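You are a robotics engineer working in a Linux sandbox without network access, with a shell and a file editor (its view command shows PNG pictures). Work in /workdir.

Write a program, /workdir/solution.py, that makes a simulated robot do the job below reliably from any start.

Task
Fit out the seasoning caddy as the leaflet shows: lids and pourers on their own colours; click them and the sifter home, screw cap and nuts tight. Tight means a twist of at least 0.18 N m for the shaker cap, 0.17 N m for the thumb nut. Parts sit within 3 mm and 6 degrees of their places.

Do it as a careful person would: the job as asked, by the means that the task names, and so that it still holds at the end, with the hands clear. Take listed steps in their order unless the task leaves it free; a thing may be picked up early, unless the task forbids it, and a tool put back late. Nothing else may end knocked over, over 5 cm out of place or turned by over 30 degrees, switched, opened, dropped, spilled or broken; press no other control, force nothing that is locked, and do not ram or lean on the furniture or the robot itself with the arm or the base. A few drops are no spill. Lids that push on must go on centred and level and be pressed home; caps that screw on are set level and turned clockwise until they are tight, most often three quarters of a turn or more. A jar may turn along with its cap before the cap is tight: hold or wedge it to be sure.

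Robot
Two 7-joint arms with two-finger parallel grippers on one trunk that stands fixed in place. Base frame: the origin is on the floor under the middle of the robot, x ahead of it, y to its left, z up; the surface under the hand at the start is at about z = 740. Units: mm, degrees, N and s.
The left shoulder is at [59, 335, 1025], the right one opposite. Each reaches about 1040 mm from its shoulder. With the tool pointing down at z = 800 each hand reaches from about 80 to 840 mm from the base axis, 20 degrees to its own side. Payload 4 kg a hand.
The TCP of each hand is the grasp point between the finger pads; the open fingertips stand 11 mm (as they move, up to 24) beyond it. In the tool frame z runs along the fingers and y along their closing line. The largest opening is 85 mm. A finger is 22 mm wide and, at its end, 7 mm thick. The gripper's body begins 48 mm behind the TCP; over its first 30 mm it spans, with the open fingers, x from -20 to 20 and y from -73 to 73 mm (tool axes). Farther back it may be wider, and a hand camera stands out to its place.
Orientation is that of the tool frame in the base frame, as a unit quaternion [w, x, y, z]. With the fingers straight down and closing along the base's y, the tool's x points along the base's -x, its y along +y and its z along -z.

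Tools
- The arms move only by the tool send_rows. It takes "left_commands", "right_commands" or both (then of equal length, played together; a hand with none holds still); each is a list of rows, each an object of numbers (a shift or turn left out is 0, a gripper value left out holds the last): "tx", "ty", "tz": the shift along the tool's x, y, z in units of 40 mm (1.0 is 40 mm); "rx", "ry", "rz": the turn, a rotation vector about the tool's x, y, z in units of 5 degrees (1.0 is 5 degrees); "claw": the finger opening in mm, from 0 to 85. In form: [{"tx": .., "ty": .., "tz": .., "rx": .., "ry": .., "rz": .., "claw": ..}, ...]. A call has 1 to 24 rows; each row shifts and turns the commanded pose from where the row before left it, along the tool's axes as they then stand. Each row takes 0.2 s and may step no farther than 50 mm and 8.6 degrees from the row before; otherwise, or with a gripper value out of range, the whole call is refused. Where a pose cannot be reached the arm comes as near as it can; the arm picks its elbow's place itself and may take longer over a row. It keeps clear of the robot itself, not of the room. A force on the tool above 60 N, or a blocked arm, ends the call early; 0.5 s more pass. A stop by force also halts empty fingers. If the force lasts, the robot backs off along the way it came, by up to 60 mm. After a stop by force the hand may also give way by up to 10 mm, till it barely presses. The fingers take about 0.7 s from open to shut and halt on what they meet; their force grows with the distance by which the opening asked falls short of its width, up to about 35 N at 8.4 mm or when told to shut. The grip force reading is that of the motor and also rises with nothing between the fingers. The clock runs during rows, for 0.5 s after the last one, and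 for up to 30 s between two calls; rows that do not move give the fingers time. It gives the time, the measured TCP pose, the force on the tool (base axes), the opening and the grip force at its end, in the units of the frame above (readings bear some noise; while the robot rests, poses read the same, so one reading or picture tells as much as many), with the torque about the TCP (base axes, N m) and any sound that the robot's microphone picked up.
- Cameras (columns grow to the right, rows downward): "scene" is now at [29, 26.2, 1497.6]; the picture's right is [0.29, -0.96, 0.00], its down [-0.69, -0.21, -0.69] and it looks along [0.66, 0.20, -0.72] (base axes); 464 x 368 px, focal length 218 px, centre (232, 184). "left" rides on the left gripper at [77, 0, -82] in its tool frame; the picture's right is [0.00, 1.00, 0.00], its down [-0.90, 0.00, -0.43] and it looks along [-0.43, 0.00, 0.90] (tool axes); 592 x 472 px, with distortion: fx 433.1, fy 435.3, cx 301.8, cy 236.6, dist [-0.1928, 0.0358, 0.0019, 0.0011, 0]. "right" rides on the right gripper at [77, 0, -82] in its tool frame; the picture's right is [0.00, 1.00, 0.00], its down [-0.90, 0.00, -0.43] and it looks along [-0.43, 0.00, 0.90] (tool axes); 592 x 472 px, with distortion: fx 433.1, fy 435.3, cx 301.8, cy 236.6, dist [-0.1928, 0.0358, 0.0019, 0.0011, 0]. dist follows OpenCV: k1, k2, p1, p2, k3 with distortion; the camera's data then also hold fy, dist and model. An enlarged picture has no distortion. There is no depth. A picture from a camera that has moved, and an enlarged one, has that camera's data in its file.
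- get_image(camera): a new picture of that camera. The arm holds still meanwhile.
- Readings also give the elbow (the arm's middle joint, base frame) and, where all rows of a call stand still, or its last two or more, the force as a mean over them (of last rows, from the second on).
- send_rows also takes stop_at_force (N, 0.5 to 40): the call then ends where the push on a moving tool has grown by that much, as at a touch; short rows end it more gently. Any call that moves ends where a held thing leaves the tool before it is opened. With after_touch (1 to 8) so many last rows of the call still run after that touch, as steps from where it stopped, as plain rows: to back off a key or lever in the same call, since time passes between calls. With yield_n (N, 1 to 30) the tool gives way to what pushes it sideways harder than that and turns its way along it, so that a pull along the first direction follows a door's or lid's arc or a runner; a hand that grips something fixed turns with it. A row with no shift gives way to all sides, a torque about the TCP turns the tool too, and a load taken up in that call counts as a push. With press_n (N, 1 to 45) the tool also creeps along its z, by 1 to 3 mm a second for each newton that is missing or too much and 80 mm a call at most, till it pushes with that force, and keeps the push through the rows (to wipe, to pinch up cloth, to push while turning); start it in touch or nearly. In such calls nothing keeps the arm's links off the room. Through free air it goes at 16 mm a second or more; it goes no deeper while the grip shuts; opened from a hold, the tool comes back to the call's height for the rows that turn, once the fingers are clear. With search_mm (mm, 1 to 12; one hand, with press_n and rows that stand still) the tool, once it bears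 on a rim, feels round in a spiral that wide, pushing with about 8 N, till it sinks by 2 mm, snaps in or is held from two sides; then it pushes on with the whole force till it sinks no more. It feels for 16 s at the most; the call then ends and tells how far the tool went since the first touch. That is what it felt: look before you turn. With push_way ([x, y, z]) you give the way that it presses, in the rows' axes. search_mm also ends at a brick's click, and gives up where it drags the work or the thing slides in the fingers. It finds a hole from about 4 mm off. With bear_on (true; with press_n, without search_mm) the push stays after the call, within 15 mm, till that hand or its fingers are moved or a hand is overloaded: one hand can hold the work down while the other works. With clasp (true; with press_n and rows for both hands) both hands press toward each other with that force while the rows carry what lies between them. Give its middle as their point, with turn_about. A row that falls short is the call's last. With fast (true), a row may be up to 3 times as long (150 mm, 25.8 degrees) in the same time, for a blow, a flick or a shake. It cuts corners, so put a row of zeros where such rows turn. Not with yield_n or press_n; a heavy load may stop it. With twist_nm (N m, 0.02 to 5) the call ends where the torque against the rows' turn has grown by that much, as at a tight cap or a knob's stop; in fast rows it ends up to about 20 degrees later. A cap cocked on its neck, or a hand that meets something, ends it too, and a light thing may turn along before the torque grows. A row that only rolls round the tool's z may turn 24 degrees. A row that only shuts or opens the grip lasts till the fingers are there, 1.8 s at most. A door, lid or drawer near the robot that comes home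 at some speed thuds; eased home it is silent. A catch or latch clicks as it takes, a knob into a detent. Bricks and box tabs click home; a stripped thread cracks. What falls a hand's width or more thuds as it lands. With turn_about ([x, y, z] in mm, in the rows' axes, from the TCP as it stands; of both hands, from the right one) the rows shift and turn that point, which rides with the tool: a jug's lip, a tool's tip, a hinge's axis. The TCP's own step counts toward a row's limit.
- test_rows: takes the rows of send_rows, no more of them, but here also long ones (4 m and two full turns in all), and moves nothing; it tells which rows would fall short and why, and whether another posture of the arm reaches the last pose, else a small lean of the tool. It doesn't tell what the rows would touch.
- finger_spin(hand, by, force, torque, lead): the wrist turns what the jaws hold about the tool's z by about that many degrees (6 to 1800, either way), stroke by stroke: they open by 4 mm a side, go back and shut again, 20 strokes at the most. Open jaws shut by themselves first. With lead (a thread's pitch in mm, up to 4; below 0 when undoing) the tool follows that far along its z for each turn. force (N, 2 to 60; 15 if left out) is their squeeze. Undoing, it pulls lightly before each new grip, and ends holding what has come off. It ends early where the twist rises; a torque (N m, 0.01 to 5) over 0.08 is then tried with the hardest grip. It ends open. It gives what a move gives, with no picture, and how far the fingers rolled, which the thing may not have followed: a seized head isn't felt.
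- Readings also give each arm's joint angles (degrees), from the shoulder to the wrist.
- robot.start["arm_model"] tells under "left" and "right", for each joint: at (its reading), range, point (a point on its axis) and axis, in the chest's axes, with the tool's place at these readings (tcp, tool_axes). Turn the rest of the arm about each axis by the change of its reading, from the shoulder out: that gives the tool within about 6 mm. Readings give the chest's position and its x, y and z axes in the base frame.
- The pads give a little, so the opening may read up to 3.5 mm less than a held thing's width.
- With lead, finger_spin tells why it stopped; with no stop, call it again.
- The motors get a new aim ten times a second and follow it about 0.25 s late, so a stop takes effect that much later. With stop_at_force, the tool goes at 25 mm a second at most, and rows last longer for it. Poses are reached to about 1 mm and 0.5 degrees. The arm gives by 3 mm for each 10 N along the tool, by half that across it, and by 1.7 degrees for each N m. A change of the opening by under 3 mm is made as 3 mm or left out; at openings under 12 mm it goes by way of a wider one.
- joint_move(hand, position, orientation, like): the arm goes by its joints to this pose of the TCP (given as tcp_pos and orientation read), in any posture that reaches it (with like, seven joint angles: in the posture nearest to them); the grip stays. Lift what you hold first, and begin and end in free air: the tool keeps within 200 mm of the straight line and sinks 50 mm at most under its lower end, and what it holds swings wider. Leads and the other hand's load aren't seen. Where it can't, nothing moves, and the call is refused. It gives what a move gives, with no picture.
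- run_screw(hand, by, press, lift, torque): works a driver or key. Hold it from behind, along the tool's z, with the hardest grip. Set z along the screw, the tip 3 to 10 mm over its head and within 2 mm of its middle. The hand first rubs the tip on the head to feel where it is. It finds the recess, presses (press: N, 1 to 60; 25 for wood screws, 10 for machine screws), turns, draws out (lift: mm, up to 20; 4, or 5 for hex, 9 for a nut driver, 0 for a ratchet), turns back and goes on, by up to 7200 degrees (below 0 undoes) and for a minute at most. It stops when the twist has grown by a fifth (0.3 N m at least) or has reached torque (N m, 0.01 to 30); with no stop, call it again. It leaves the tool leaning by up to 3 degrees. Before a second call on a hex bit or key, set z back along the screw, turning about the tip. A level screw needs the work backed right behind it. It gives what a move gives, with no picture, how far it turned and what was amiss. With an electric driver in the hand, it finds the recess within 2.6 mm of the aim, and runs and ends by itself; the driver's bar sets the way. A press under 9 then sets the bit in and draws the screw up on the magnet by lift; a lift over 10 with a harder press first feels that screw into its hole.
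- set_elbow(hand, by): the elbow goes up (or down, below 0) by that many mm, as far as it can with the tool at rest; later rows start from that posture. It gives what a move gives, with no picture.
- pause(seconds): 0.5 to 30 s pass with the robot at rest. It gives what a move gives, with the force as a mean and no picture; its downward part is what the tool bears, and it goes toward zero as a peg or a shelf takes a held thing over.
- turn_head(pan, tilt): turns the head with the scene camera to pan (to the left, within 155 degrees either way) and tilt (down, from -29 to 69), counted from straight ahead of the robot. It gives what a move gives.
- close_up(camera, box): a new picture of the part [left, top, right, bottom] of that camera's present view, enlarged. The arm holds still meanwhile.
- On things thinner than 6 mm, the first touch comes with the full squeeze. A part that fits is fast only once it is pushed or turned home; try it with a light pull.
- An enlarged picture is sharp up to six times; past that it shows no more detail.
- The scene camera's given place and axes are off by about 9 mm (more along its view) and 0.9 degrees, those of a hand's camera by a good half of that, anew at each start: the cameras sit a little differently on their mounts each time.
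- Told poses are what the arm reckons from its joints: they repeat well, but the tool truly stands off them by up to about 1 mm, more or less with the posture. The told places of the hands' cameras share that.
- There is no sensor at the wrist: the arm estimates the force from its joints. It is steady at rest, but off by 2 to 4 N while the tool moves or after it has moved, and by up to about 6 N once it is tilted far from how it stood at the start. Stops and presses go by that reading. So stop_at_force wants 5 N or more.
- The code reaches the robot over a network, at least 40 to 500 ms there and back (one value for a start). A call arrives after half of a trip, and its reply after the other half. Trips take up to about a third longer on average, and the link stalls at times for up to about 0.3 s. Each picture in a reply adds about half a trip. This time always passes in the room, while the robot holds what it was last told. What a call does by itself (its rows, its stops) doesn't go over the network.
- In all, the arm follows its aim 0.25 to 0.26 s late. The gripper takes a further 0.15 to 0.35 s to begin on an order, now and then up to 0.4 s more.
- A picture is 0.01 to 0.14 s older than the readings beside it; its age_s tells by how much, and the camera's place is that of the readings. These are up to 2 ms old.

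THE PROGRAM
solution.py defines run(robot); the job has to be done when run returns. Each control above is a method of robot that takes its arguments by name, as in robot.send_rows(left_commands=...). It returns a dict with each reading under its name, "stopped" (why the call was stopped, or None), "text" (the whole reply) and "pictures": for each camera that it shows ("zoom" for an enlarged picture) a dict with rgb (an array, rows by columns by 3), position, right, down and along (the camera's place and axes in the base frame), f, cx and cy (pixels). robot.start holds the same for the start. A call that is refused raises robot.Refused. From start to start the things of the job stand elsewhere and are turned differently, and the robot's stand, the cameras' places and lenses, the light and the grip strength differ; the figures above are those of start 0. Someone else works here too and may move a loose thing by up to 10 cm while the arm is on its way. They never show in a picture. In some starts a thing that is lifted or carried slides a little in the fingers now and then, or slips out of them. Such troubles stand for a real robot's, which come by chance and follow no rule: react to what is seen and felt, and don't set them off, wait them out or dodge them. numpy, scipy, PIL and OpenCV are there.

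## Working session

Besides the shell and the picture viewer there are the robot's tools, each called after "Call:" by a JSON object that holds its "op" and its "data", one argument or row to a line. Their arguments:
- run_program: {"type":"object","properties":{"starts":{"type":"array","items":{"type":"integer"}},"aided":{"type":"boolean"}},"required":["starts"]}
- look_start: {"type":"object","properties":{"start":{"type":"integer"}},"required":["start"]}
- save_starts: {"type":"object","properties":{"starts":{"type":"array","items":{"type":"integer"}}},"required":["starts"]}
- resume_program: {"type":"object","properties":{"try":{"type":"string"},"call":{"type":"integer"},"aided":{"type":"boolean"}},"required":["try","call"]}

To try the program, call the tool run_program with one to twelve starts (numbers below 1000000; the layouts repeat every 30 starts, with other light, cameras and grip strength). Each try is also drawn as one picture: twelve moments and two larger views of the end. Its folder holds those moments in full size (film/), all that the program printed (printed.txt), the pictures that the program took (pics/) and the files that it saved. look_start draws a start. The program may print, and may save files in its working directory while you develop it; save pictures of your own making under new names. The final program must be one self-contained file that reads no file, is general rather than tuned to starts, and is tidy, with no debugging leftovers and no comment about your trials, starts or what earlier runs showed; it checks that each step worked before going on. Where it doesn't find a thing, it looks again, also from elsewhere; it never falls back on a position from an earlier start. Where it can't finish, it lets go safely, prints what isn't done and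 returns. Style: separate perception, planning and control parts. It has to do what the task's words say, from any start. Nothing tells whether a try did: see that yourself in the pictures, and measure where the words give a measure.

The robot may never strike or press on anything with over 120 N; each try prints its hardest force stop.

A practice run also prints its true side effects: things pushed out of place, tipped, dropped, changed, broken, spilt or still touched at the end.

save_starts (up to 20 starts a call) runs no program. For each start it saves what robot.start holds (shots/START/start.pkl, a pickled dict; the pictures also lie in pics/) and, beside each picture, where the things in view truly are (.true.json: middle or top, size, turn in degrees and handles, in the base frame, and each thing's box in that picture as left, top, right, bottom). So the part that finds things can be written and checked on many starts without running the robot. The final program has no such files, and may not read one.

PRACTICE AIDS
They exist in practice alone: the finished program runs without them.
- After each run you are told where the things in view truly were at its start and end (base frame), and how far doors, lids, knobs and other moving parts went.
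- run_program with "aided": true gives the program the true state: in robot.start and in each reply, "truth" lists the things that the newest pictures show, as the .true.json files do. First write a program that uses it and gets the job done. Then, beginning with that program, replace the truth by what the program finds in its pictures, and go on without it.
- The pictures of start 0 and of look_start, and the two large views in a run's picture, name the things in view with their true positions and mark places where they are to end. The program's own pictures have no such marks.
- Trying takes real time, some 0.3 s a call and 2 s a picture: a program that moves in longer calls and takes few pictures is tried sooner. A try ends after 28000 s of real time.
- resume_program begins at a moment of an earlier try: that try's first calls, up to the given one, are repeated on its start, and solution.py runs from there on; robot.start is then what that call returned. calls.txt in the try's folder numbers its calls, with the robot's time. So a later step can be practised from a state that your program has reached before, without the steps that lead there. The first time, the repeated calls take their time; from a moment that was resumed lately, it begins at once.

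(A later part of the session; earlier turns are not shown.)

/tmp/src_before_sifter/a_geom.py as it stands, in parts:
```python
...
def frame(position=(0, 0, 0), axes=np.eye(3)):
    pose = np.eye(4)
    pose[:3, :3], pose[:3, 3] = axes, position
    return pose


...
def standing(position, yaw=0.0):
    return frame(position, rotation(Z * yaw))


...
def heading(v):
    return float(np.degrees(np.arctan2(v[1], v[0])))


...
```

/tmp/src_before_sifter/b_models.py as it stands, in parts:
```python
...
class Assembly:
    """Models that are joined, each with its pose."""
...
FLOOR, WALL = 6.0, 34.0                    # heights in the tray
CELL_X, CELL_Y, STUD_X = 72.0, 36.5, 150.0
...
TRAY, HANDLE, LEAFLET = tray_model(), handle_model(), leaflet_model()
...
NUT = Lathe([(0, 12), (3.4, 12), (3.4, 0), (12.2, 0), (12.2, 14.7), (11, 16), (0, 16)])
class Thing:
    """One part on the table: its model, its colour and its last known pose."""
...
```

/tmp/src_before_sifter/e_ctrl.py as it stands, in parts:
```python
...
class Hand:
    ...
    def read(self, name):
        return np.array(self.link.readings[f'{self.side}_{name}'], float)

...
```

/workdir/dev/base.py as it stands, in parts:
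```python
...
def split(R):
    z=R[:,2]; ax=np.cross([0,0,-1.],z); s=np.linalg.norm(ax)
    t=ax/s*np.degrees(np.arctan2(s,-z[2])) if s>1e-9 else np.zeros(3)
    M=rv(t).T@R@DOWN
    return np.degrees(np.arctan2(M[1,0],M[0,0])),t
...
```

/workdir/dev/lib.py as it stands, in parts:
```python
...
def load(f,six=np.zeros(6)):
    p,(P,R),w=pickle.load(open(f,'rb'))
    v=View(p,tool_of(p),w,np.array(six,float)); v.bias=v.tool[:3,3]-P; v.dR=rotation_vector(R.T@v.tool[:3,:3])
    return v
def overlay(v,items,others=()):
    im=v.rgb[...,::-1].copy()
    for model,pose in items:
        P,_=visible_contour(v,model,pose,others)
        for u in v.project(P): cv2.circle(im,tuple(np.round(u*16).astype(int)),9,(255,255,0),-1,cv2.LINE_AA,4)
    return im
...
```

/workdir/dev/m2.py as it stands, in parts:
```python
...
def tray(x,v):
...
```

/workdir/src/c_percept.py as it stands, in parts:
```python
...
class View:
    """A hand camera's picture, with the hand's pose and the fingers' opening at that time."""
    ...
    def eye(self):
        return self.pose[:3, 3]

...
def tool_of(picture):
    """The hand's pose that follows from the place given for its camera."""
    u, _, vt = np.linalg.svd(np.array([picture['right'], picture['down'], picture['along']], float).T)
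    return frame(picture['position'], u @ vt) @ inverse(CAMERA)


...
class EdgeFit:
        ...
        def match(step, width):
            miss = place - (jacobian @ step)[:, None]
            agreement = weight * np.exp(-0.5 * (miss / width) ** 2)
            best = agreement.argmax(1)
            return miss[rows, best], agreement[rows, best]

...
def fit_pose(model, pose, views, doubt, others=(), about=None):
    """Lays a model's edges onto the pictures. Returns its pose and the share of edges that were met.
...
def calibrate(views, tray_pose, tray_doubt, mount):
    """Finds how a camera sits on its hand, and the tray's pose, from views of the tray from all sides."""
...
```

Call:
{"op": "run_program", "data": {
  "starts": [20,21,22,23]
}}

```text
start 20: the program ran to its end; ended at 1743 s after 976 calls; force stops 0; side effects: none; picture: runs/043_start20/film.png
truly, at the start (base frame, mm): caddy tray middle [588.0, 205.0, 764.0], turned -84.0 degrees; long divider middle [681.0, 435.0, 767.0], turned -9.0 degrees; short divider middle [688.0, 477.0, 767.0], turned -9.0 degrees; short divider middle [695.0, 518.0, 767.0], turned -9.0 degrees; salt pot middle [674.0, -199.0, 772.0], turned -84.0 degrees; sugar pot middle [699.0, -22.0, 772.0], turned -98.0 degrees; pepper pot middle [668.0, -107.0, 772.0], turned -99.0 degrees; soy cruet middle [768.0, -155.0, 785.0], turned -112.0 degrees; vinegar cruet middle [785.0, -5.0, 785.0], turned -82.0 degrees; chilli shaker middle [885.0, -99.0, 780.0], turned -125.0 degrees; carrying handle middle [719.0, 214.0, 801.0], turned -91.0 degrees; pot lid middle [589.0, -117.0, 753.0], turned -94.0 degrees; pot lid middle [587.0, -235.0, 753.0], turned -87.0 degrees; pot lid middle [585.0,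 -35.0, 753.0], turned -100.0 degrees; pourer middle [482.0, -28.0, 755.0], turned -77.0 degrees; pourer middle [468.0, -86.0, 755.0], turned -81.0 degrees
truly, at the end (base frame, mm): caddy tray middle [596.0, 213.0, 764.0], turned -84.0 degrees; long divider middle [597.0, 213.0, 767.0], turned -84.0 degrees; short divider middle [593.0, 249.0, 767.0], turned -174.0 degrees; short divider middle [600.0, 178.0, 767.0], turned -174.0 degrees; salt pot middle [554.0, 280.0, 778.0], turned -68.0 degrees; sugar pot middle [561.0, 211.0, 778.0], turned -86.0 degrees; pepper pot middle [569.0, 139.0, 778.0], turned -83.0 degrees; soy cruet middle [625.0, 289.0, 791.0], turned -71.0 degrees; vinegar cruet middle [634.0, 218.0, 791.0], turned -56.0 degrees; chilli shaker middle [641.0, 146.0, 786.0], turned -163.0 degrees; carrying handle middle [596.0, 214.0, 835.0], turned -84.0 degrees; pot lid middle [554.0, 280.0, 818.0], turned -54.0 degrees; pot lid middle [561.0, 211.0, 817.0], turned -58.0 degrees; pot lid middle [570.0, 139.0, 818.0], turned -91.0 degrees; pourer middle [625.0, 289.0, 843.0], turned -36.0 degrees; pourer middle [634.0, 218.0, 843.0], turned -51.0 degrees
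Setback with the long divider: the left hand was stopped in row 4 (left hand): the held thing left the tool.
Setback with the blue lid: the blue lid did not go down.
Setback with the thumb nut: it did not get tight.
The caddy is fitted out.

start 21: the program ran to its end; ended at 1887 s after 898 calls; force stops 0; side effects: none; picture: runs/043_start21/film.png
truly, at the start (base frame, mm): caddy tray middle [570.0, 191.0, 764.0], turned -105.0 degrees; long divider middle [606.0, 433.0, 767.0], turned -19.0 degrees; short divider middle [619.0, 473.0, 767.0], turned -19.0 degrees; short divider middle [633.0, 512.0, 767.0], turned -19.0 degrees; salt pot middle [681.0, -251.0, 772.0], turned -99.0 degrees; sugar pot middle [678.0, -47.0, 772.0], turned -90.0 degrees; pepper pot middle [675.0, -152.0, 772.0], turned -105.0 degrees; soy cruet middle [857.0, -27.0, 785.0], turned -93.0 degrees; vinegar cruet middle [757.0, -71.0, 785.0], turned -80.0 degrees; chilli shaker middle [766.0, -207.0, 780.0], turned -66.0 degrees; carrying handle middle [762.0, 235.0, 801.0], turned -91.0 degrees; pot lid middle [587.0, -124.0, 753.0], turned -77.0 degrees; pot lid middle [572.0, -226.0, 753.0], turned -95.0 degrees; pot lid middle [591.0, -44.0, 753.0], turned -89.0 degrees; pourer middle [515.0, -28.0, 755.0], turned -106.0 degrees; pourer middle [486.0, -89.0, 755.0], turned -67.0 degrees
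truly, at the end (base frame, mm): caddy tray middle [575.0, 206.0, 764.0], turned -103.0 degrees; long divider middle [575.0, 205.0, 767.0], turned -103.0 degrees; short divider middle [583.0, 240.0, 767.0], turned -13.0 degrees; short divider middle [567.0, 170.0, 767.0], turned -13.0 degrees; salt pot middle [556.0, 284.0, 778.0], turned -81.0 degrees; sugar pot middle [541.0, 213.0, 778.0], turned 110.0 degrees; pepper pot middle [523.0, 144.0, 778.0], turned -108.0 degrees; soy cruet middle [627.0, 267.0, 791.0], turned -115.0 degrees; vinegar cruet middle [611.0, 198.0, 791.0], turned -62.0 degrees; chilli shaker middle [596.0, 127.0, 786.0], turned -35.0 degrees; carrying handle middle [576.0, 206.0, 835.0], turned -103.0 degrees; pot lid middle [556.0, 284.0, 817.0], turned -32.0 degrees; pot lid middle [541.0, 214.0, 818.0], turned -66.0 degrees; pot lid middle [523.0, 144.0, 818.0], turned -69.0 degrees; pourer middle [627.0, 267.0, 843.0], turned -74.0 degrees; pourer middle [611.0, 198.0, 843.0], turned -37.0 degrees
Setback with the pink pot: the left hand was stopped in row 7 (left hand): the held thing left the tool.
The caddy is fitted out.

start 22: the program ran to its end; ended at 1773 s after 869 calls; force stops 0; side effects: none; picture: runs/043_start22/film.png
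truly, at the start (base frame, mm): caddy tray middle [580.0, 198.0, 764.0], turned -108.0 degrees; long divider middle [569.0, 444.0, 767.0], turned -7.0 degrees; short divider middle [574.0, 486.0, 767.0], turned -7.0 degrees; short divider middle [579.0, 527.0, 767.0], turned -7.0 degrees; salt pot middle [699.0, -234.0, 772.0], turned -76.0 degrees; sugar pot middle [666.0, -40.0, 772.0], turned -91.0 degrees; pepper pot middle [663.0, -129.0, 772.0], turned -95.0 degrees; soy cruet middle [845.0, -120.0, 785.0], turned -103.0 degrees; vinegar cruet middle [761.0, -41.0, 785.0], turned -110.0 degrees; chilli shaker middle [864.0, -203.0, 780.0], turned -106.0 degrees; carrying handle middle [757.0, 238.0, 801.0], turned -91.0 degrees; pot lid middle [586.0, -137.0, 753.0], turned -86.0 degrees; pot lid middle [594.0, -222.0, 753.0], turned -104.0 degrees; pot lid middle [592.0, -38.0, 753.0], turned -92.0 degrees; pourer middle [467.0, -58.0, 755.0], turned -69.0 degrees; pourer middle [519.0, -71.0, 755.0], turned -112.0 degrees
truly, at the end (base frame, mm): caddy tray middle [581.0, 208.0, 764.0], turned -107.0 degrees; long divider middle [582.0, 207.0, 767.0], turned -107.0 degrees; short divider middle [592.0, 242.0, 767.0], turned -17.0 degrees; short divider middle [572.0, 172.0, 767.0], turned -17.0 degrees; salt pot middle [568.0, 285.0, 778.0], turned -63.0 degrees; sugar pot middle [547.0, 217.0, 778.0], turned -97.0 degrees; pepper pot middle [526.0, 148.0, 778.0], turned -101.0 degrees; soy cruet middle [637.0, 265.0, 791.0], turned -39.0 degrees; vinegar cruet middle [617.0, 196.0, 791.0], turned -96.0 degrees; chilli shaker middle [596.0, 127.0, 786.0], turned -67.0 degrees; carrying handle middle [581.0, 208.0, 835.0], turned -107.0 degrees; pot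 lid middle [568.0, 285.0, 818.0], turned -46.0 degrees; pot lid middle [547.0, 217.0, 817.0], turned -74.0 degrees; pot lid middle [526.0, 148.0, 818.0], turned -72.0 degrees; pourer middle [637.0, 265.0, 843.0], turned -35.0 degrees; pourer middle [617.0, 196.0, 843.0], turned -81.0 degrees
The caddy is fitted out.

start 23: the program ran to its end; ended at 1503 s after 827 calls; force stops 0; side effects: none; picture: runs/043_start23/film.png
truly, at the start (base frame, mm): caddy tray middle [605.0, 215.0, 764.0], turned -92.0 degrees; long divider middle [601.0, 447.0, 767.0], turned 15.0 degrees; short divider middle [591.0, 487.0, 767.0], turned 15.0 degrees; short divider middle [580.0, 528.0, 767.0], turned 15.0 degrees; salt pot middle [675.0, -212.0, 772.0], turned -87.0 degrees; sugar pot middle [688.0, -46.0, 772.0], turned -94.0 degrees; pepper pot middle [714.0, -123.0, 772.0], turned -97.0 degrees; soy cruet middle [797.0, -116.0, 785.0], turned -111.0 degrees; vinegar cruet middle [785.0, -17.0, 785.0], turned -63.0 degrees; chilli shaker middle [792.0, -244.0, 780.0], turned -101.0 degrees; carrying handle middle [737.0, 208.0, 801.0], turned -94.0 degrees; pot lid middle [580.0, -135.0, 753.0], turned -81.0 degrees; pot lid middle [574.0, -225.0, 753.0], turned -91.0 degrees; pot lid middle [577.0, -35.0, 753.0], turned -101.0 degrees; pourer middle [488.0, -42.0, 755.0], turned -107.0 degrees; pourer middle [485.0, -113.0, 755.0], turned -109.0 degrees
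truly, at the end (base frame, mm): caddy tray middle [615.0, 211.0, 764.0], turned -92.0 degrees; long divider middle [616.0, 211.0, 767.0], turned -92.0 degrees; short divider middle [617.0, 247.0, 767.0], turned -2.0 degrees; short divider middle [614.0, 176.0, 767.0], turned -2.0 degrees; salt pot middle [581.0, 284.0, 778.0], turned -90.0 degrees; sugar pot middle [578.0, 213.0, 778.0], turned -86.0 degrees; pepper pot middle [576.0, 140.0, 778.0], turned -79.0 degrees; soy cruet middle [654.0, 282.0, 791.0], turned -113.0 degrees; vinegar cruet middle [651.0, 210.0, 791.0], turned -45.0 degrees; chilli shaker middle [650.0, 137.0, 786.0], turned -140.0 degrees; carrying handle middle [615.0, 211.0, 835.0], turned -92.0 degrees; pot lid middle [581.0, 285.0, 818.0], turned -41.0 degrees; pot lid middle [579.0, 213.0, 818.0], turned -61.0 degrees; pot lid middle [575.0, 140.0, 818.0], turned -91.0 degrees; pourer middle [654.0, 282.0, 843.0], turned -65.0 degrees; pourer middle [651.0, 210.0, 843.0], turned -79.0 degrees
The caddy is fitted out.
```

```bash
cd /workdir; ls runs/043_start20 runs/043_start20/film | head -40; cat runs/043_start20/printed.txt
```

```text
runs/043_start20:
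calls.txt
film
film.png
pics
printed.txt
solution.py

runs/043_start20/film:
00_0s.png
01_50s.png
02_101s.png
03_192s.png
04_270s.png
05_426s.png
06_587s.png
07_845s.png
08_990s.png
09_1220s.png
10_1428s.png
11_1743s.png
Setback with the long divider: the left hand was stopped in row 4 (left hand): the held thing left the tool.
Setback with the blue lid: the blue lid did not go down.
Setback with the thumb nut: it did not get tight.
The caddy is fitted out.
```

View /workdir/runs/043_start20/film.png

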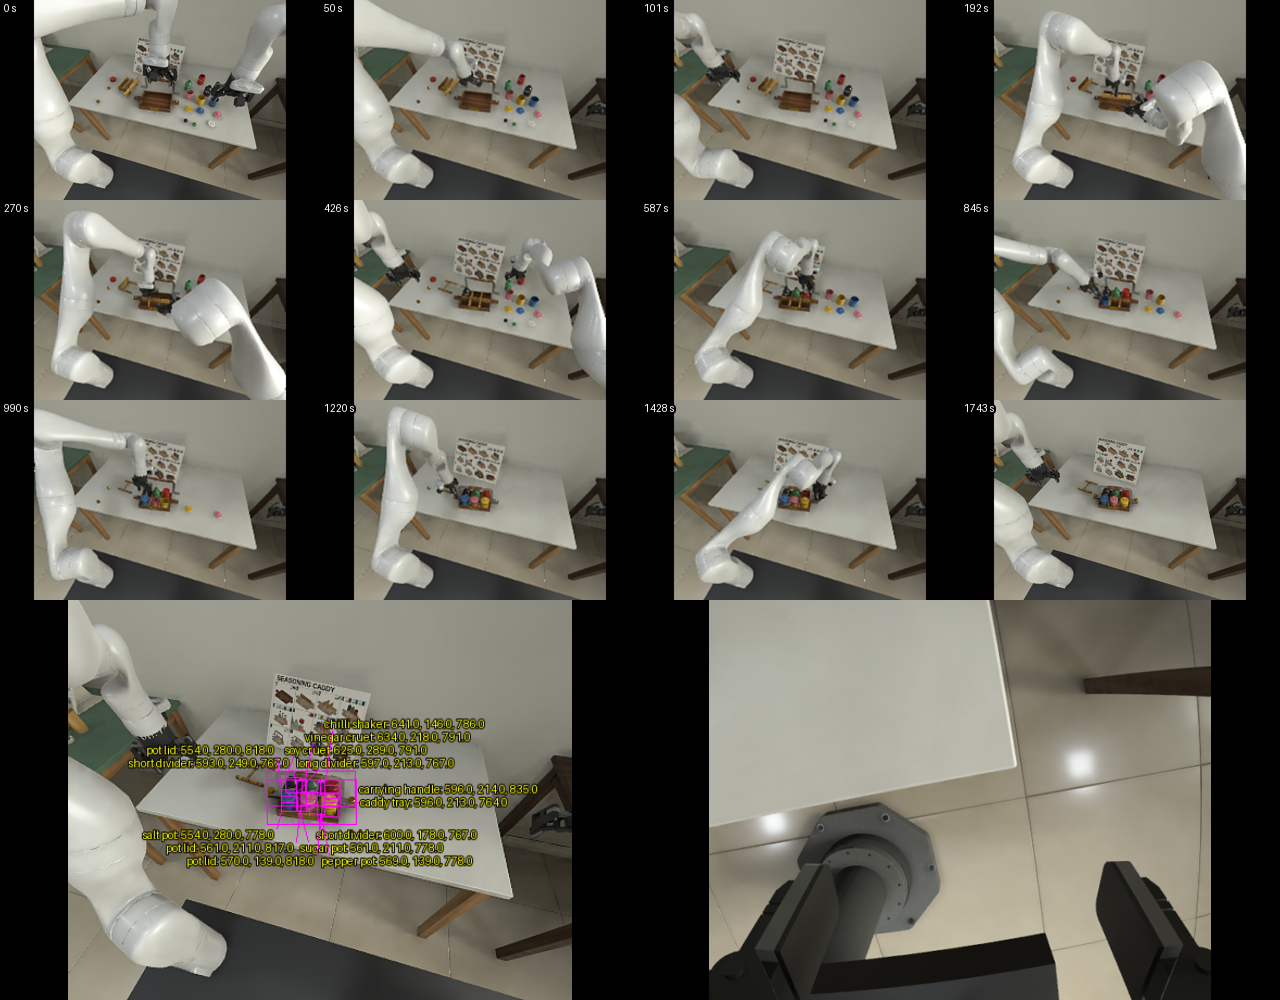

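```bash
cd /workdir && cat > dev/ends.py <<'EOF'
import sys,glob,cv2,numpy as np
ims=[]
for r in sys.argv[1:]:
    f=sorted(glob.glob(f'/workdir/runs/{r}/pics/*_left.png'))[-1]
    im=cv2.imread(f)[60:400,80:520]; im=cv2.resize(im,None,fx=1.4,fy=1.4,interpolation=cv2.INTER_CUBIC); cv2.putText(im,r,(4,22),0,0.7,(0,0,255),2); ims.append(im)
while len(ims)%2: ims.append(ims[0]*0)
cv2.imwrite('/workdir/tmp/a.png',np.vstack([np.hstack(ims[i:i+2]) for i in range(0,len(ims),2)]))
EOF
python3 dev/ends.py 043_start20 043_start21 043_start22 043_start23; ls runs/043_start20/pics | tail -50 | grep png | tr '\n' ' '; tail -5 runs/043_start20/calls.txt | cut -c1-200; grep -n get_image runs/043_start20/calls.txt | tail -32 | cut -c1-60 | tr '\n' ';'
```

```text
757_left.png 762_left.png 774_left.png 787_left.png 800_left.png 813_left.png 835_left.png 856_left.png 859_left.png 863_left.png 870_left.png 881_left.png 894_left.png 907_left.png 919_left.png 925_left.png 928_left.png 931_left.png 936_left.png 941_left.png 946_left.png 951_left.png 956_left.png 959_left.png 973_left.png 972 1736.9 s send_rows
973 1739.9 s send_rows
974 1739.9 s get_image
975 1741.2 s send_rows
976 1743.5 s send_rows
681:681 1106.8 s get_image;683:683 1109.3 s get_image;696:696 1137.2 s get_image;699:699 1142.8 s get_image;703:703 1147.2 s get_image;708:708 1153.8 s get_image;719:719 1165.9 s get_image;732:732 1211.0 s get_image;744:744 1251.3 s get_image;756:756 1291.9 s get_image;778:778 1319.6 s get_image;799:799 1342.4 s get_image;802:802 1348.2 s get_image;806:806 1354.3 s get_image;812:812 1364.2 s get_image;823:823 1376.8 s get_image;836:836 1420.0 s get_image;848:848 1461.2 s get_image;860:860 1502.4 s get_image;865:865 1514.8 s get_image;868:868 1519.5 s get_image;871:871 1524.5 s get_image;876:876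 1537.0 s get_image;881:881 1549.3 s get_image;886:886 1560.8 s get_image;891:891 1572.9 s get_image;896:896 1580.6 s get_image;899:899 1584.9 s get_image;912:912 1626.0 s get_image;941:941 1680.6 s get_image;953:953 1719.2 s get_image;974:974 1739.9 s get_image;
```

View /workdir/tmp/a.png

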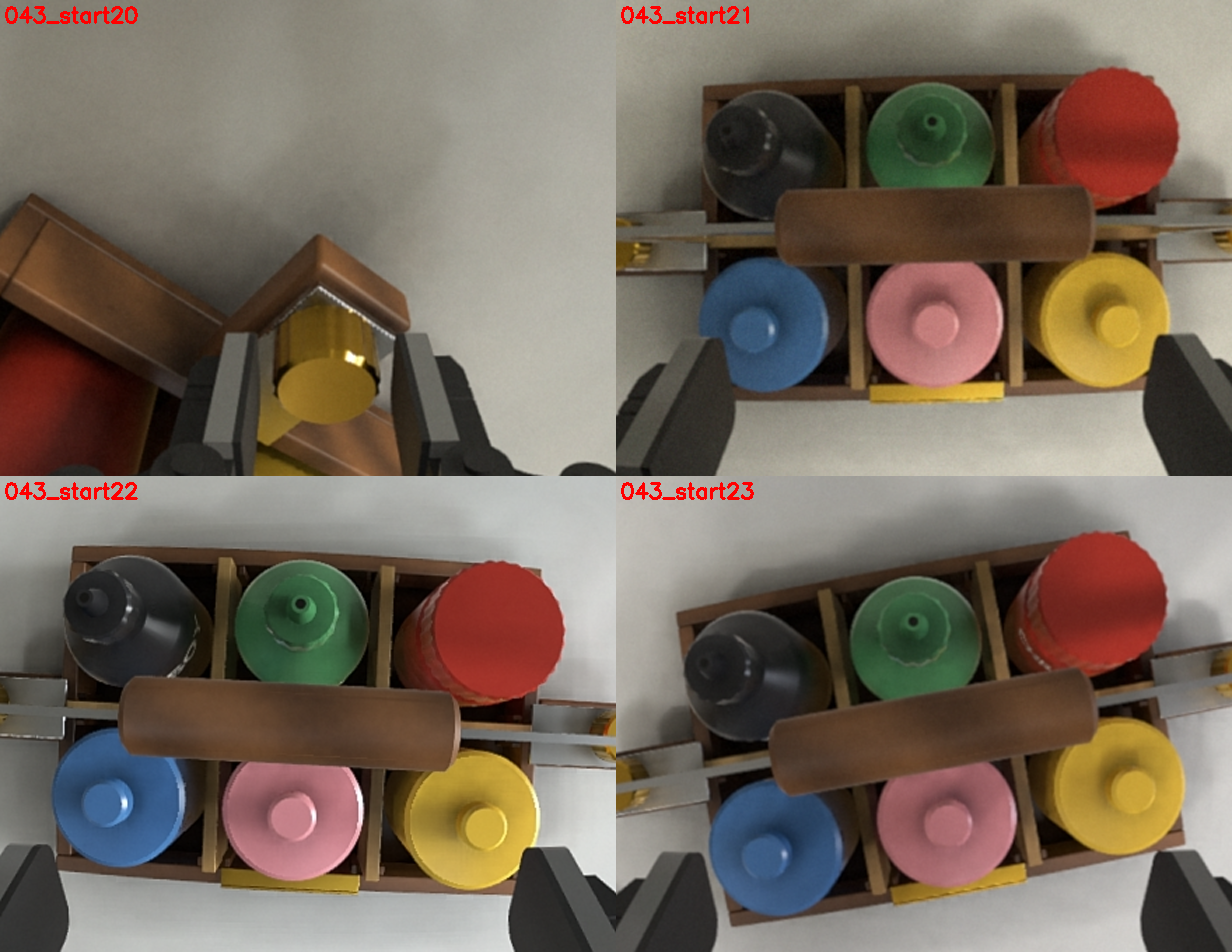

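```bash
cd /workdir && sed -i "s|_left.png'))\[-1\]|_left.png'),key=lambda f:int(f.split('/')[-1].split('_')[0]))[-1]|" dev/ends.py && cat > dev/seq.py <<'EOF'
import sys,glob,cv2,numpy as np
r,a,b=sys.argv[1],int(sys.argv[2]),int(sys.argv[3]); crop=len(sys.argv)>4 and sys.argv[4]=='crop'
num=lambda f:int(f.split('/')[-1].split('_')[0])
fs=[f for f in sorted(glob.glob(f'/workdir/runs/{r}/pics/*.png'),key=num) if a<=num(f)<=b and 'scene' not in f]
ims=[]
for f in fs:
    im=cv2.imread(f)
    im=im[200:420,190:410] if crop else cv2.resize(im,(296,236),interpolation=cv2.INTER_AREA)
    im=im.copy(); cv2.putText(im,f.split('/')[-1][:-4],(4,16),0,0.5,(0,0,255),1); ims.append(im)
c=6 if crop else 5
while len(ims)%c: ims.append(ims[0]*0)
cv2.imwrite('/workdir/tmp/a.png',np.vstack([np.hstack(ims[i:i+c]) for i in range(0,len(ims),c)]))
EOF
python3 dev/seq.py 043_start20 755 1100 crop; sed -n 860,900p runs/043_start20/calls.txt | tr '\n' ';'; grep -n "def wind_up" -B14 -A28 src/e_ctrl.py
```

```text
860 1502.4 s get_image;861 1503.2 s send_rows;862 1507.1 s send_rows;863 1511.0 s send_rows;864 1514.7 s send_rows;865 1514.8 s get_image;866 1515.6 s send_rows;867 1519.5 s send_rows;868 1519.5 s get_image;869 1520.4 s send_rows;870 1524.5 s send_rows;871 1524.5 s get_image;872 1525.3 s send_rows;873 1529.3 s send_rows;874 1533.3 s send_rows;875 1537.0 s send_rows;876 1537.0 s get_image;877 1537.8 s send_rows;878 1541.0 s send_rows;879 1544.9 s send_rows;880 1549.2 s send_rows;881 1549.3 s get_image;882 1550.1 s send_rows;883 1553.8 s send_rows;884 1557.0 s send_rows;885 1560.7 s send_rows;886 1560.8 s get_image;887 1561.6 s send_rows;888 1565.4 s send_rows;889 1569.1 s send_rows;890 1572.9 s send_rows;891 1572.9 s get_image;892 1574.1 s send_rows;893 1577.3 s send_rows;894 1578.2 s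 send_rows;895 1580.6 s send_rows;896 1580.6 s get_image;897 1584.1 s send_rows;898 1584.8 s send_rows;899 1584.9 s get_image;900 1587.9 s send_rows;156-    def claw(self, opening):
157-        self.send([{'claw': float(np.clip(opening, 0, 85))}])
158-
159-    def ratchet(self, axis, angle, shut, opened):
160-        """One clockwise stroke about the plumb line through `axis`: shut, turn, open and come back."""
161-        arc = [shifted(turned(self.aim, -Z * angle * k, axis), -Z * k) for k in np.linspace(0, 1, 6)]
162-        rows = rows_along([*arc, *arc[-2::-1]])
163-        stopped = self.send([{'claw': shut}, *rows[:5], {'claw': opened}, *rows[5:]])
164-        if stopped:
165-            self.resync()
166-            self.complain(stopped)
167-            self.claw(opened)
168-            self.go(arc[0], 4)
169-
170:    def wind_up(self, axis, angle, shut, opened, feeler):
171-        """A slow clockwise stroke and back, in which the fingers may slip. Returns the highest twist.
172-
173-        feeler: the hand whose torque tells it. Single readings scatter, so neighbours are averaged.
174-        """
175-        start, readings = self.aim, []
176-        for claw, shares in ((shut, np.linspace(0.1, 1, 9)), (opened, np.linspace(0.8, 0, 5))):
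177-            self.claw(claw)
178-            for share in shares:
179-                self.glide(turned(start, -Z * angle * share, axis), touching=True)
180-                readings.append(feeler.twist_about(axis) * (1 if feeler is self else -1))
181-            note('  force', self.read('grip_force'), np.array(readings[-len(shares):]))
182-        return np.convolve(readings[:9], (0.5, 0.5), 'valid').max() - np.mean(readings[9:])
183-
184-    def pressing(self, touch, depth):
185-        """The pose to aim at for a push straight down: under load the arm gives way outward, too."""
186-        inward = unit((SHOULDER[self.side] - touch[:3, 3]) * (1, 1, 0))
187-        return shifted(touch, depth * (0.24 * inward - Z))
188-
189-    def twist_about(self, point):
190-        """The torque on this hand about the plumb line through a point, in N m."""
191-        return float((self.read('moment') + np.cross(self.read('tcp_pos') - point, self.read('force')) / 1000)[2])
192-
193-    def look(self):
194-        picture = self.link.call('get_image', camera=self.side)['pictures'][self.side]
195-        return View(picture, shifted(tool_of(picture), -self.camera_shift), self.opening, self.mount)
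196-
197-
```

View /workdir/tmp/a.png

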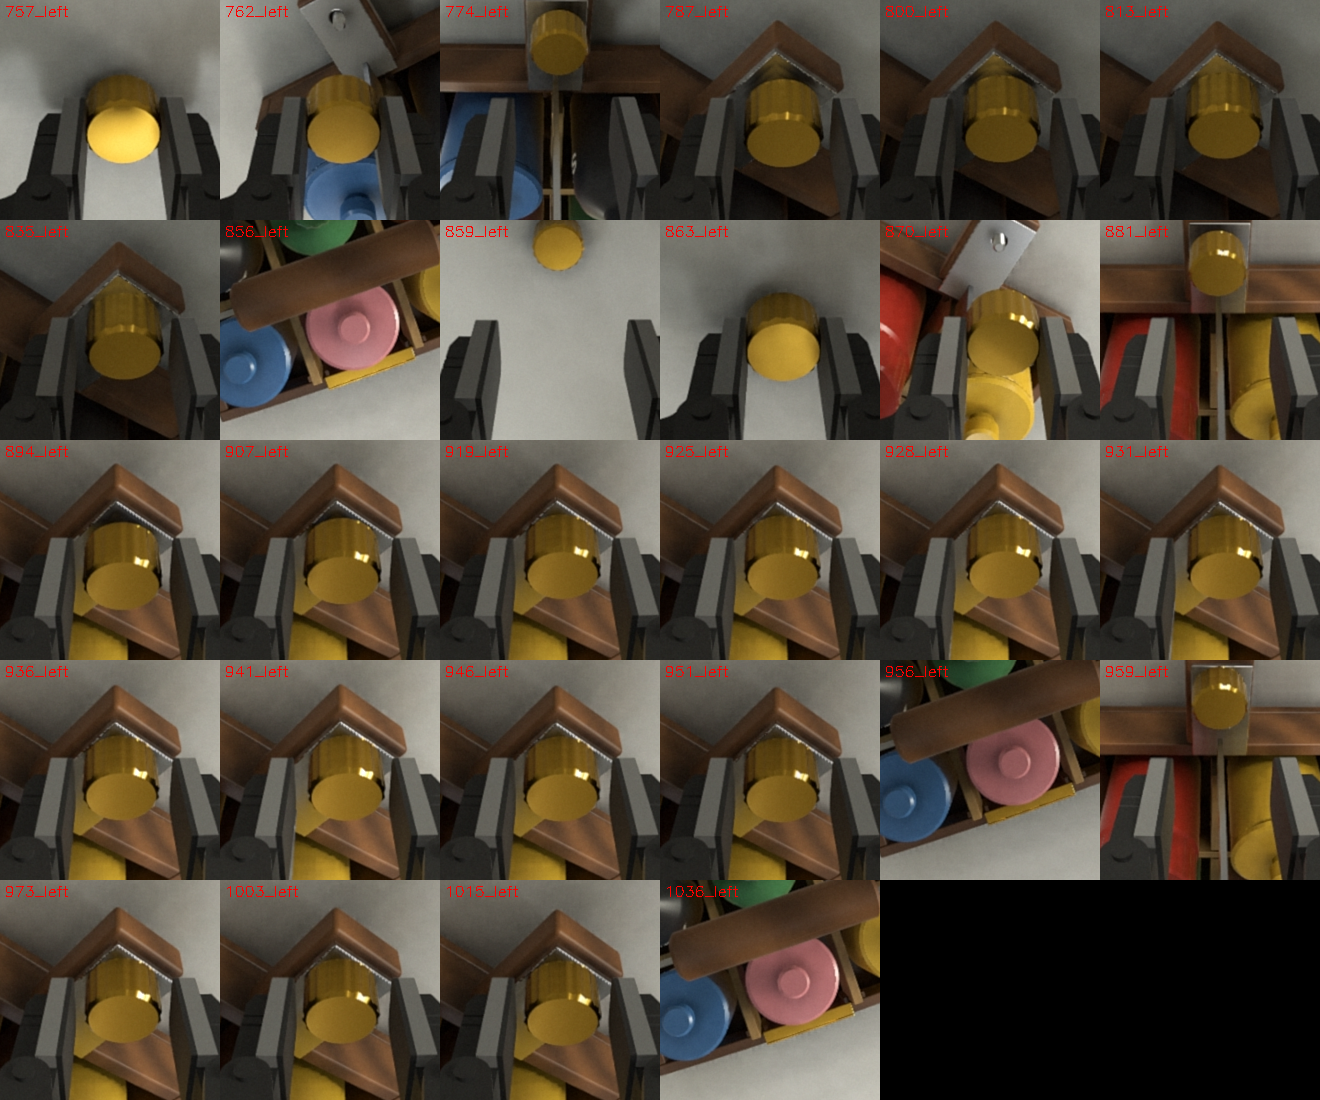

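```bash
cd /workdir && for d in runs/04[0-2]_start* runs/039_start*; do echo -n "$d: "; grep "\] nut \[" $d/log.txt | sed -E 's/.*\] nut \[ *([^]]*)\].*/\1/' | awk '{printf "%.1f ", $3}'; echo; done; cat runs/043_start20/pics/919_left.json | head -c 700; grep -n "^NUT\|^WALL\|WALL =\|STUD_X" src/b_models.py
```

```text
runs/040_start40: 
runs/040_start41: 
runs/040_start42: 
runs/040_start43: 
runs/040_start44: 
runs/040_start45: 
runs/040_start46: 
runs/041_start44: 
runs/041_start46: 
runs/041_start47: 
runs/041_start48: 
runs/042_start48: 40.6 38.7 36.4 36.7 41.2 39.0 37.1 37.0 
runs/042_start49: 40.6 38.4 36.0 36.1 41.6 39.4 37.5 36.9 37.0 
runs/042_start64: 41.8 39.7 37.6 37.7 41.4 39.4 37.6 37.6 
runs/042_start66: 41.1 38.4 36.2 36.2 40.9 38.6 36.6 37.0 
runs/042_start67: 40.6 38.1 36.0 36.8 40.2 37.7 36.4 36.4 
runs/042_start75: 
runs/039_start30: 41.0 38.6 36.4 36.8 37.5 40.9 38.8 36.4 36.6 
runs/039_start31: 40.3 38.1 35.5 35.9 40.4 38.0 36.2 36.6 
runs/039_start32: 41.6 39.3 37.5 37.9 41.8 39.9 37.8 37.5 
runs/039_start33: 40.7 39.3 37.1 37.2 36.9 42.0 40.0 38.4 38.0 37.9 
runs/039_start34: 40.2 38.5 37.1 37.5 40.0 37.6 35.1 35.6 
runs/039_start35: 
runs/039_start36: 
runs/039_start37: 
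runs/039_start38: 
runs/039_start39: 41.5 39.3 37.5 37.3 42.6 40.5 38.8 38.4 38.2 
{"position": [680.2, -2.8, 876.6], "right": [-0.6883, -0.7254, -0.0017], "down": [-0.591, 0.5593, 0.5814], "along": [-0.4208, 0.4011, -0.8137], "f": 433.1, "cx": 301.8, "cy": 236.6, "fy": 435.3, "dist": [-0.1928, 0.0358, 0.0019, 0.0011, 0], "model": "radial", "age_s": 0.1}116:FLOOR, WALL = 6.0, 34.0                    # heights in the tray
117:CELL_X, CELL_Y, STUD_X = 72.0, 36.5, 150.0
140:    return Solid(boxes, edges, [(stud, frame(X * STUD_X * s)) for s in (1, -1)],
180:    rounds = [(grip, grip_at)] + [(hole, frame(X * STUD_X * s)) for s in (1, -1)]
227:NUT = Lathe([(0, 12), (3.4, 12), (3.4, 0), (12.2, 0), (12.2, 14.7), (11, 16), (0, 16)])
```

```bash
cd /workdir && cat > /tmp/t2.py <<'EOF'
exec(open('/workdir/dev/lib.py').read())
import json
R='/workdir/runs/043_start20/pics/'
num=lambda f:int(f.split('/')[-1].split('_')[0])
fs=sorted(glob.glob(R+'*_left.png'),key=num)
def view(f,op,mount=np.zeros(6)):
    p=json.load(open(f[:-3]+'json')); p['rgb']=cv2.imread(f)[...,::-1].copy(); return View(p,tool_of(p),op,mount)
print([num(f) for f in fs[:10]])
k=2 if num(fs[0])==0 else 1
vs=[view(f,85) for f in fs[k:k+6]]
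pose=standing((588,205,740),-84); mount=np.zeros(6)
for _ in range(4):
    mount,pose,s=calibrate(vs,pose,(5,5,3,0,0,1),mount)
print(mount,pose[:3,3],heading(pose[:3,0]),s)
V=lambda n,op:view(R+f'{n}_left.png',op,mount)
t=standing((596,213,pose[2,3]),-84)
for _ in range(2): t,s=fit_pose(TRAY,t,[V(956,85)],(4,4,0,0,0,1))
print(t[:3,3],heading(t[:3,0]),s)
ims=[]
for end,c,ns in ((-1,774,(787,800,813,835)),(1,881,(894,907,919,951)),(1,959,(973,1003,1015))):
    n=t@frame((end*STUD_X,0,43 if c!=959 else 37)); v=V(c,32)
    n2,s=fit_pose(NUT,n,[v],(1.5,1.5,0,0,0,0)); print('confirm',(n2-n)[:3,3],s); ims.append(overlay(v,[(NUT,n2)]))
    for i,m in enumerate(ns):
        g=n2.copy(); g[2,3]=t[2,3]+(37 if c==959 else max(37,41-2*i)); v=V(m,31)
        a,s=fit_pose(NUT,g,[v],(0.3,0.3,2,0,0,0)); print(m,(a-n)[:2,3],round(a[2,3]-t[2,3],1),round(s,2))
    ims.append(overlay(v,[(NUT,a),(TRAY,t)]))
cv2.imwrite('/workdir/tmp/a.png',np.vstack([np.hstack([cv2.resize(i[150:430,170:430],None,fx=1.7,fy=1.7) for i in ims[k::2]]) for k in (0,1)]))
EOF
python3 /tmp/t2.py
```

```text
[0, 8, 10, 13, 24, 26, 29, 31, 34, 36]
[ -3.91  -3.64 -12.05   0.4    0.15   0.2 ] [589.43 204.81 737.26] -84.27511208932553 0.7126897344976333
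[597.16 211.34 737.26] -84.22635015723608 0.4841632798418853
confirm [-2.4  -2.34  0.  ] 0.677661415399872
787 [-3.09 -3.02] 42.0 0.78
800 [-2.51 -2.51] 41.0 0.29
813 [-3.01 -2.91] 38.0 0.72
835 [-3.26 -3.17] 37.8 0.72
confirm [ 0.88 -0.95  0.  ] 0.5981237824714616
894 [ 1.31 -0.74] 42.1 0.73
907 [ 0.76 -0.78] 40.9 0.73
919 [ 0.86 -0.67] 39.2 0.7
951 [ 0.7  -0.72] 40.4 0.63
confirm [-0.36  1.15  0.  ] 0.6311100918477464
973 [-0.01  1.67] 38.4 0.68
1003 [-0.3   1.24] 39.6 0.31
1015 [-0.4   1.12] 37.5 0.31
```

View /workdir/tmp/a.png

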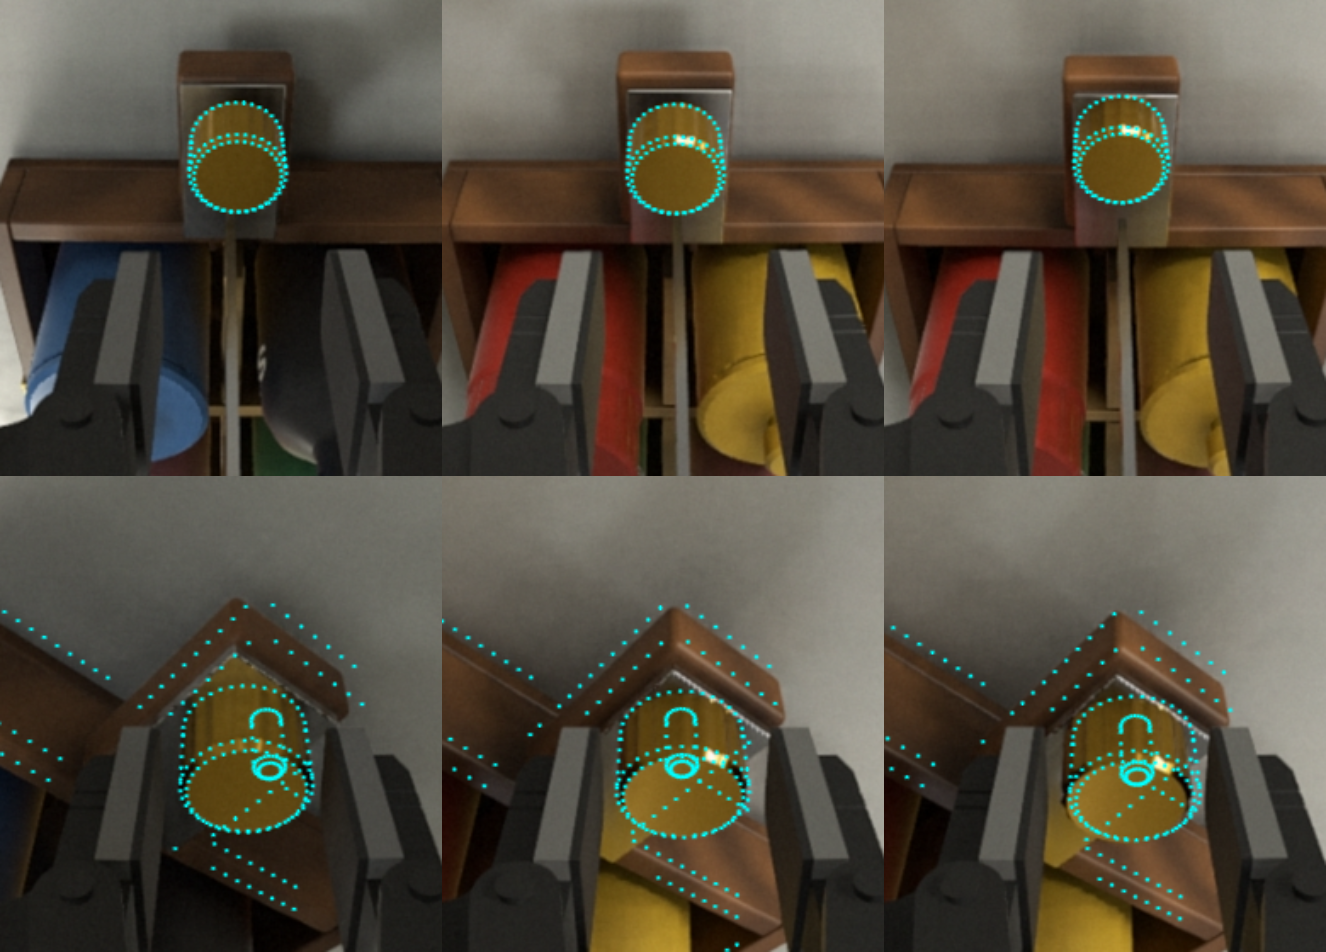

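```bash
cd /workdir && cat >> /tmp/t2.py <<'EOF'
def height(v,tray,others,end,z):
    n=Thing('n',NUT,'brass'); n.pose=tray@frame((end*STUD_X,0,z))
    best=[]
    for h in np.arange(35,46.1,1.0):
        m=Assembly([(TRAY,np.eye(4)),(NUT,frame((end*STUD_X,0,h)))])
    p,s=fit_pose(TRAY,tray,[v],(2,2,0,0,0,0.3),others+[n],frame(n.position))
    a,s2=fit_pose(NUT,p@frame((end*STUD_X,0,z)),[v],(0.3,0.3,2,0,0,0))
    return a[2,3]-tray[2,3],s,s2,np.linalg.norm((p-tray)[:2,3])
print('---')
h=Thing('h',HANDLE,'walnut'); h.pose=t@frame(Z*WALL)
for end,ns in ((-1,(787,800,813,835)),(1,(894,907,919,925,928,931,936,941,946,951,973,1003,1015))):
    for i,m in enumerate(ns): print(m,np.round(height(V(m,31),t,[h],end,max(37,41-2*i)),2))
import re
for r in sorted(glob.glob('/workdir/runs/042_start*')+glob.glob('/workdir/runs/039_start*')):
    out=[];i=0;last=0
    for l in open(r+'/log.txt'):
        m=re.match(r'\[\d+ p(\d+) \d+s\] nut \[ *(\S+) +(\S+) +([\d.]+)',l)
        if m:
            v=rec(r.split('/')[-1],int(m[1])); tray=v.things[0].pose
            end=np.sign((v.tool[:3,3]-tray[:3,3])@tray[:3,0]); i=i+1 if end==last else 0; last=end
            z,s,s2,_=height(v,tray,v.things[1:18],end,max(37,41-2*i)); out.append(f'{z:.1f}({s:.1f})')
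    if out: print(r[-11:],*out)
EOF
python3 /tmp/t2.py | sed -n '/---/,$p'
```

```text
---
787 [41.53  0.64  0.77  4.46]
800 [39.44  0.6   0.74  5.08]
813 [37.49  0.62  0.72  3.89]
835 [37.44  0.64  0.71  4.33]
894 [41.27  0.67  0.66  0.59]
907 [39.24  0.65  0.68  1.53]
919 [37.23  0.66  0.69  1.67]
925 [37.24  0.68  0.7   1.7 ]
928 [37.22  0.67  0.7   1.35]
931 [37.12  0.71  0.69  1.47]
936 [37.18  0.67  0.72  1.81]
941 [37.19  0.7   0.68  1.56]
946 [37.14  0.66  0.7   2.08]
951 [37.19  0.63  0.65  2.87]
973 [37.14  0.7   0.69  3.1 ]
1003 [37.13  0.69  0.72  4.5 ]
1015 [37.21  0.69  0.72  3.45]
039_start30 41.1(0.6) 39.1(0.6) 37.1(0.6) 37.1(0.6) 37.1(0.6) 41.1(0.6) 39.0(0.6) 37.0(0.6) 37.0(0.6)
039_start31 40.6(0.6) 38.7(0.6) 36.5(0.6) 36.5(0.6) 40.6(0.6) 38.6(0.6) 36.7(0.6) 36.8(0.6)
039_start32 41.3(0.6) 39.3(0.6) 37.4(0.6) 37.4(0.6) 41.3(0.7) 39.3(0.7) 37.2(0.7) 37.2(0.7)
039_start33 41.5(0.7) 39.5(0.6) 37.6(0.6) 37.5(0.6) 37.4(0.6) 41.7(0.6) 39.7(0.6) 37.8(0.6) 37.6(0.6) 37.6(0.6)
039_start34 40.6(0.7) 38.5(0.6) 36.8(0.7) 36.8(0.7) 40.4(0.7) 38.3(0.7) 36.4(0.7) 36.8(0.6)
039_start39 41.7(0.6) 39.7(0.6) 37.7(0.6) 37.7(0.6) 42.3(0.6) 40.1(0.6) 38.3(0.6) 38.0(0.6) 38.0(0.6)
042_start48 41.1(0.7) 39.1(0.7) 37.2(0.7) 37.2(0.7) 41.4(0.7) 38.9(0.7) 37.1(0.7) 37.2(0.7)
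042_start49 41.3(0.7) 39.3(0.7) 37.2(0.7) 37.1(0.7) 41.4(0.7) 39.3(0.7) 37.4(0.7) 37.3(0.7) 37.3(0.7)
042_start64 41.5(0.6) 39.5(0.6) 37.5(0.6) 37.5(0.6) 41.7(0.7) 39.8(0.7) 37.6(0.7) 37.7(0.7)
042_start66 41.1(0.7) 39.0(0.7) 37.1(0.7) 37.0(0.7) 41.2(0.7) 39.0(0.7) 37.1(0.7) 37.0(0.7)
042_start67 40.9(0.6) 38.6(0.6) 36.5(0.6) 36.8(0.6) 40.6(0.7) 38.4(0.7) 36.8(0.7) 36.9(0.6)
```

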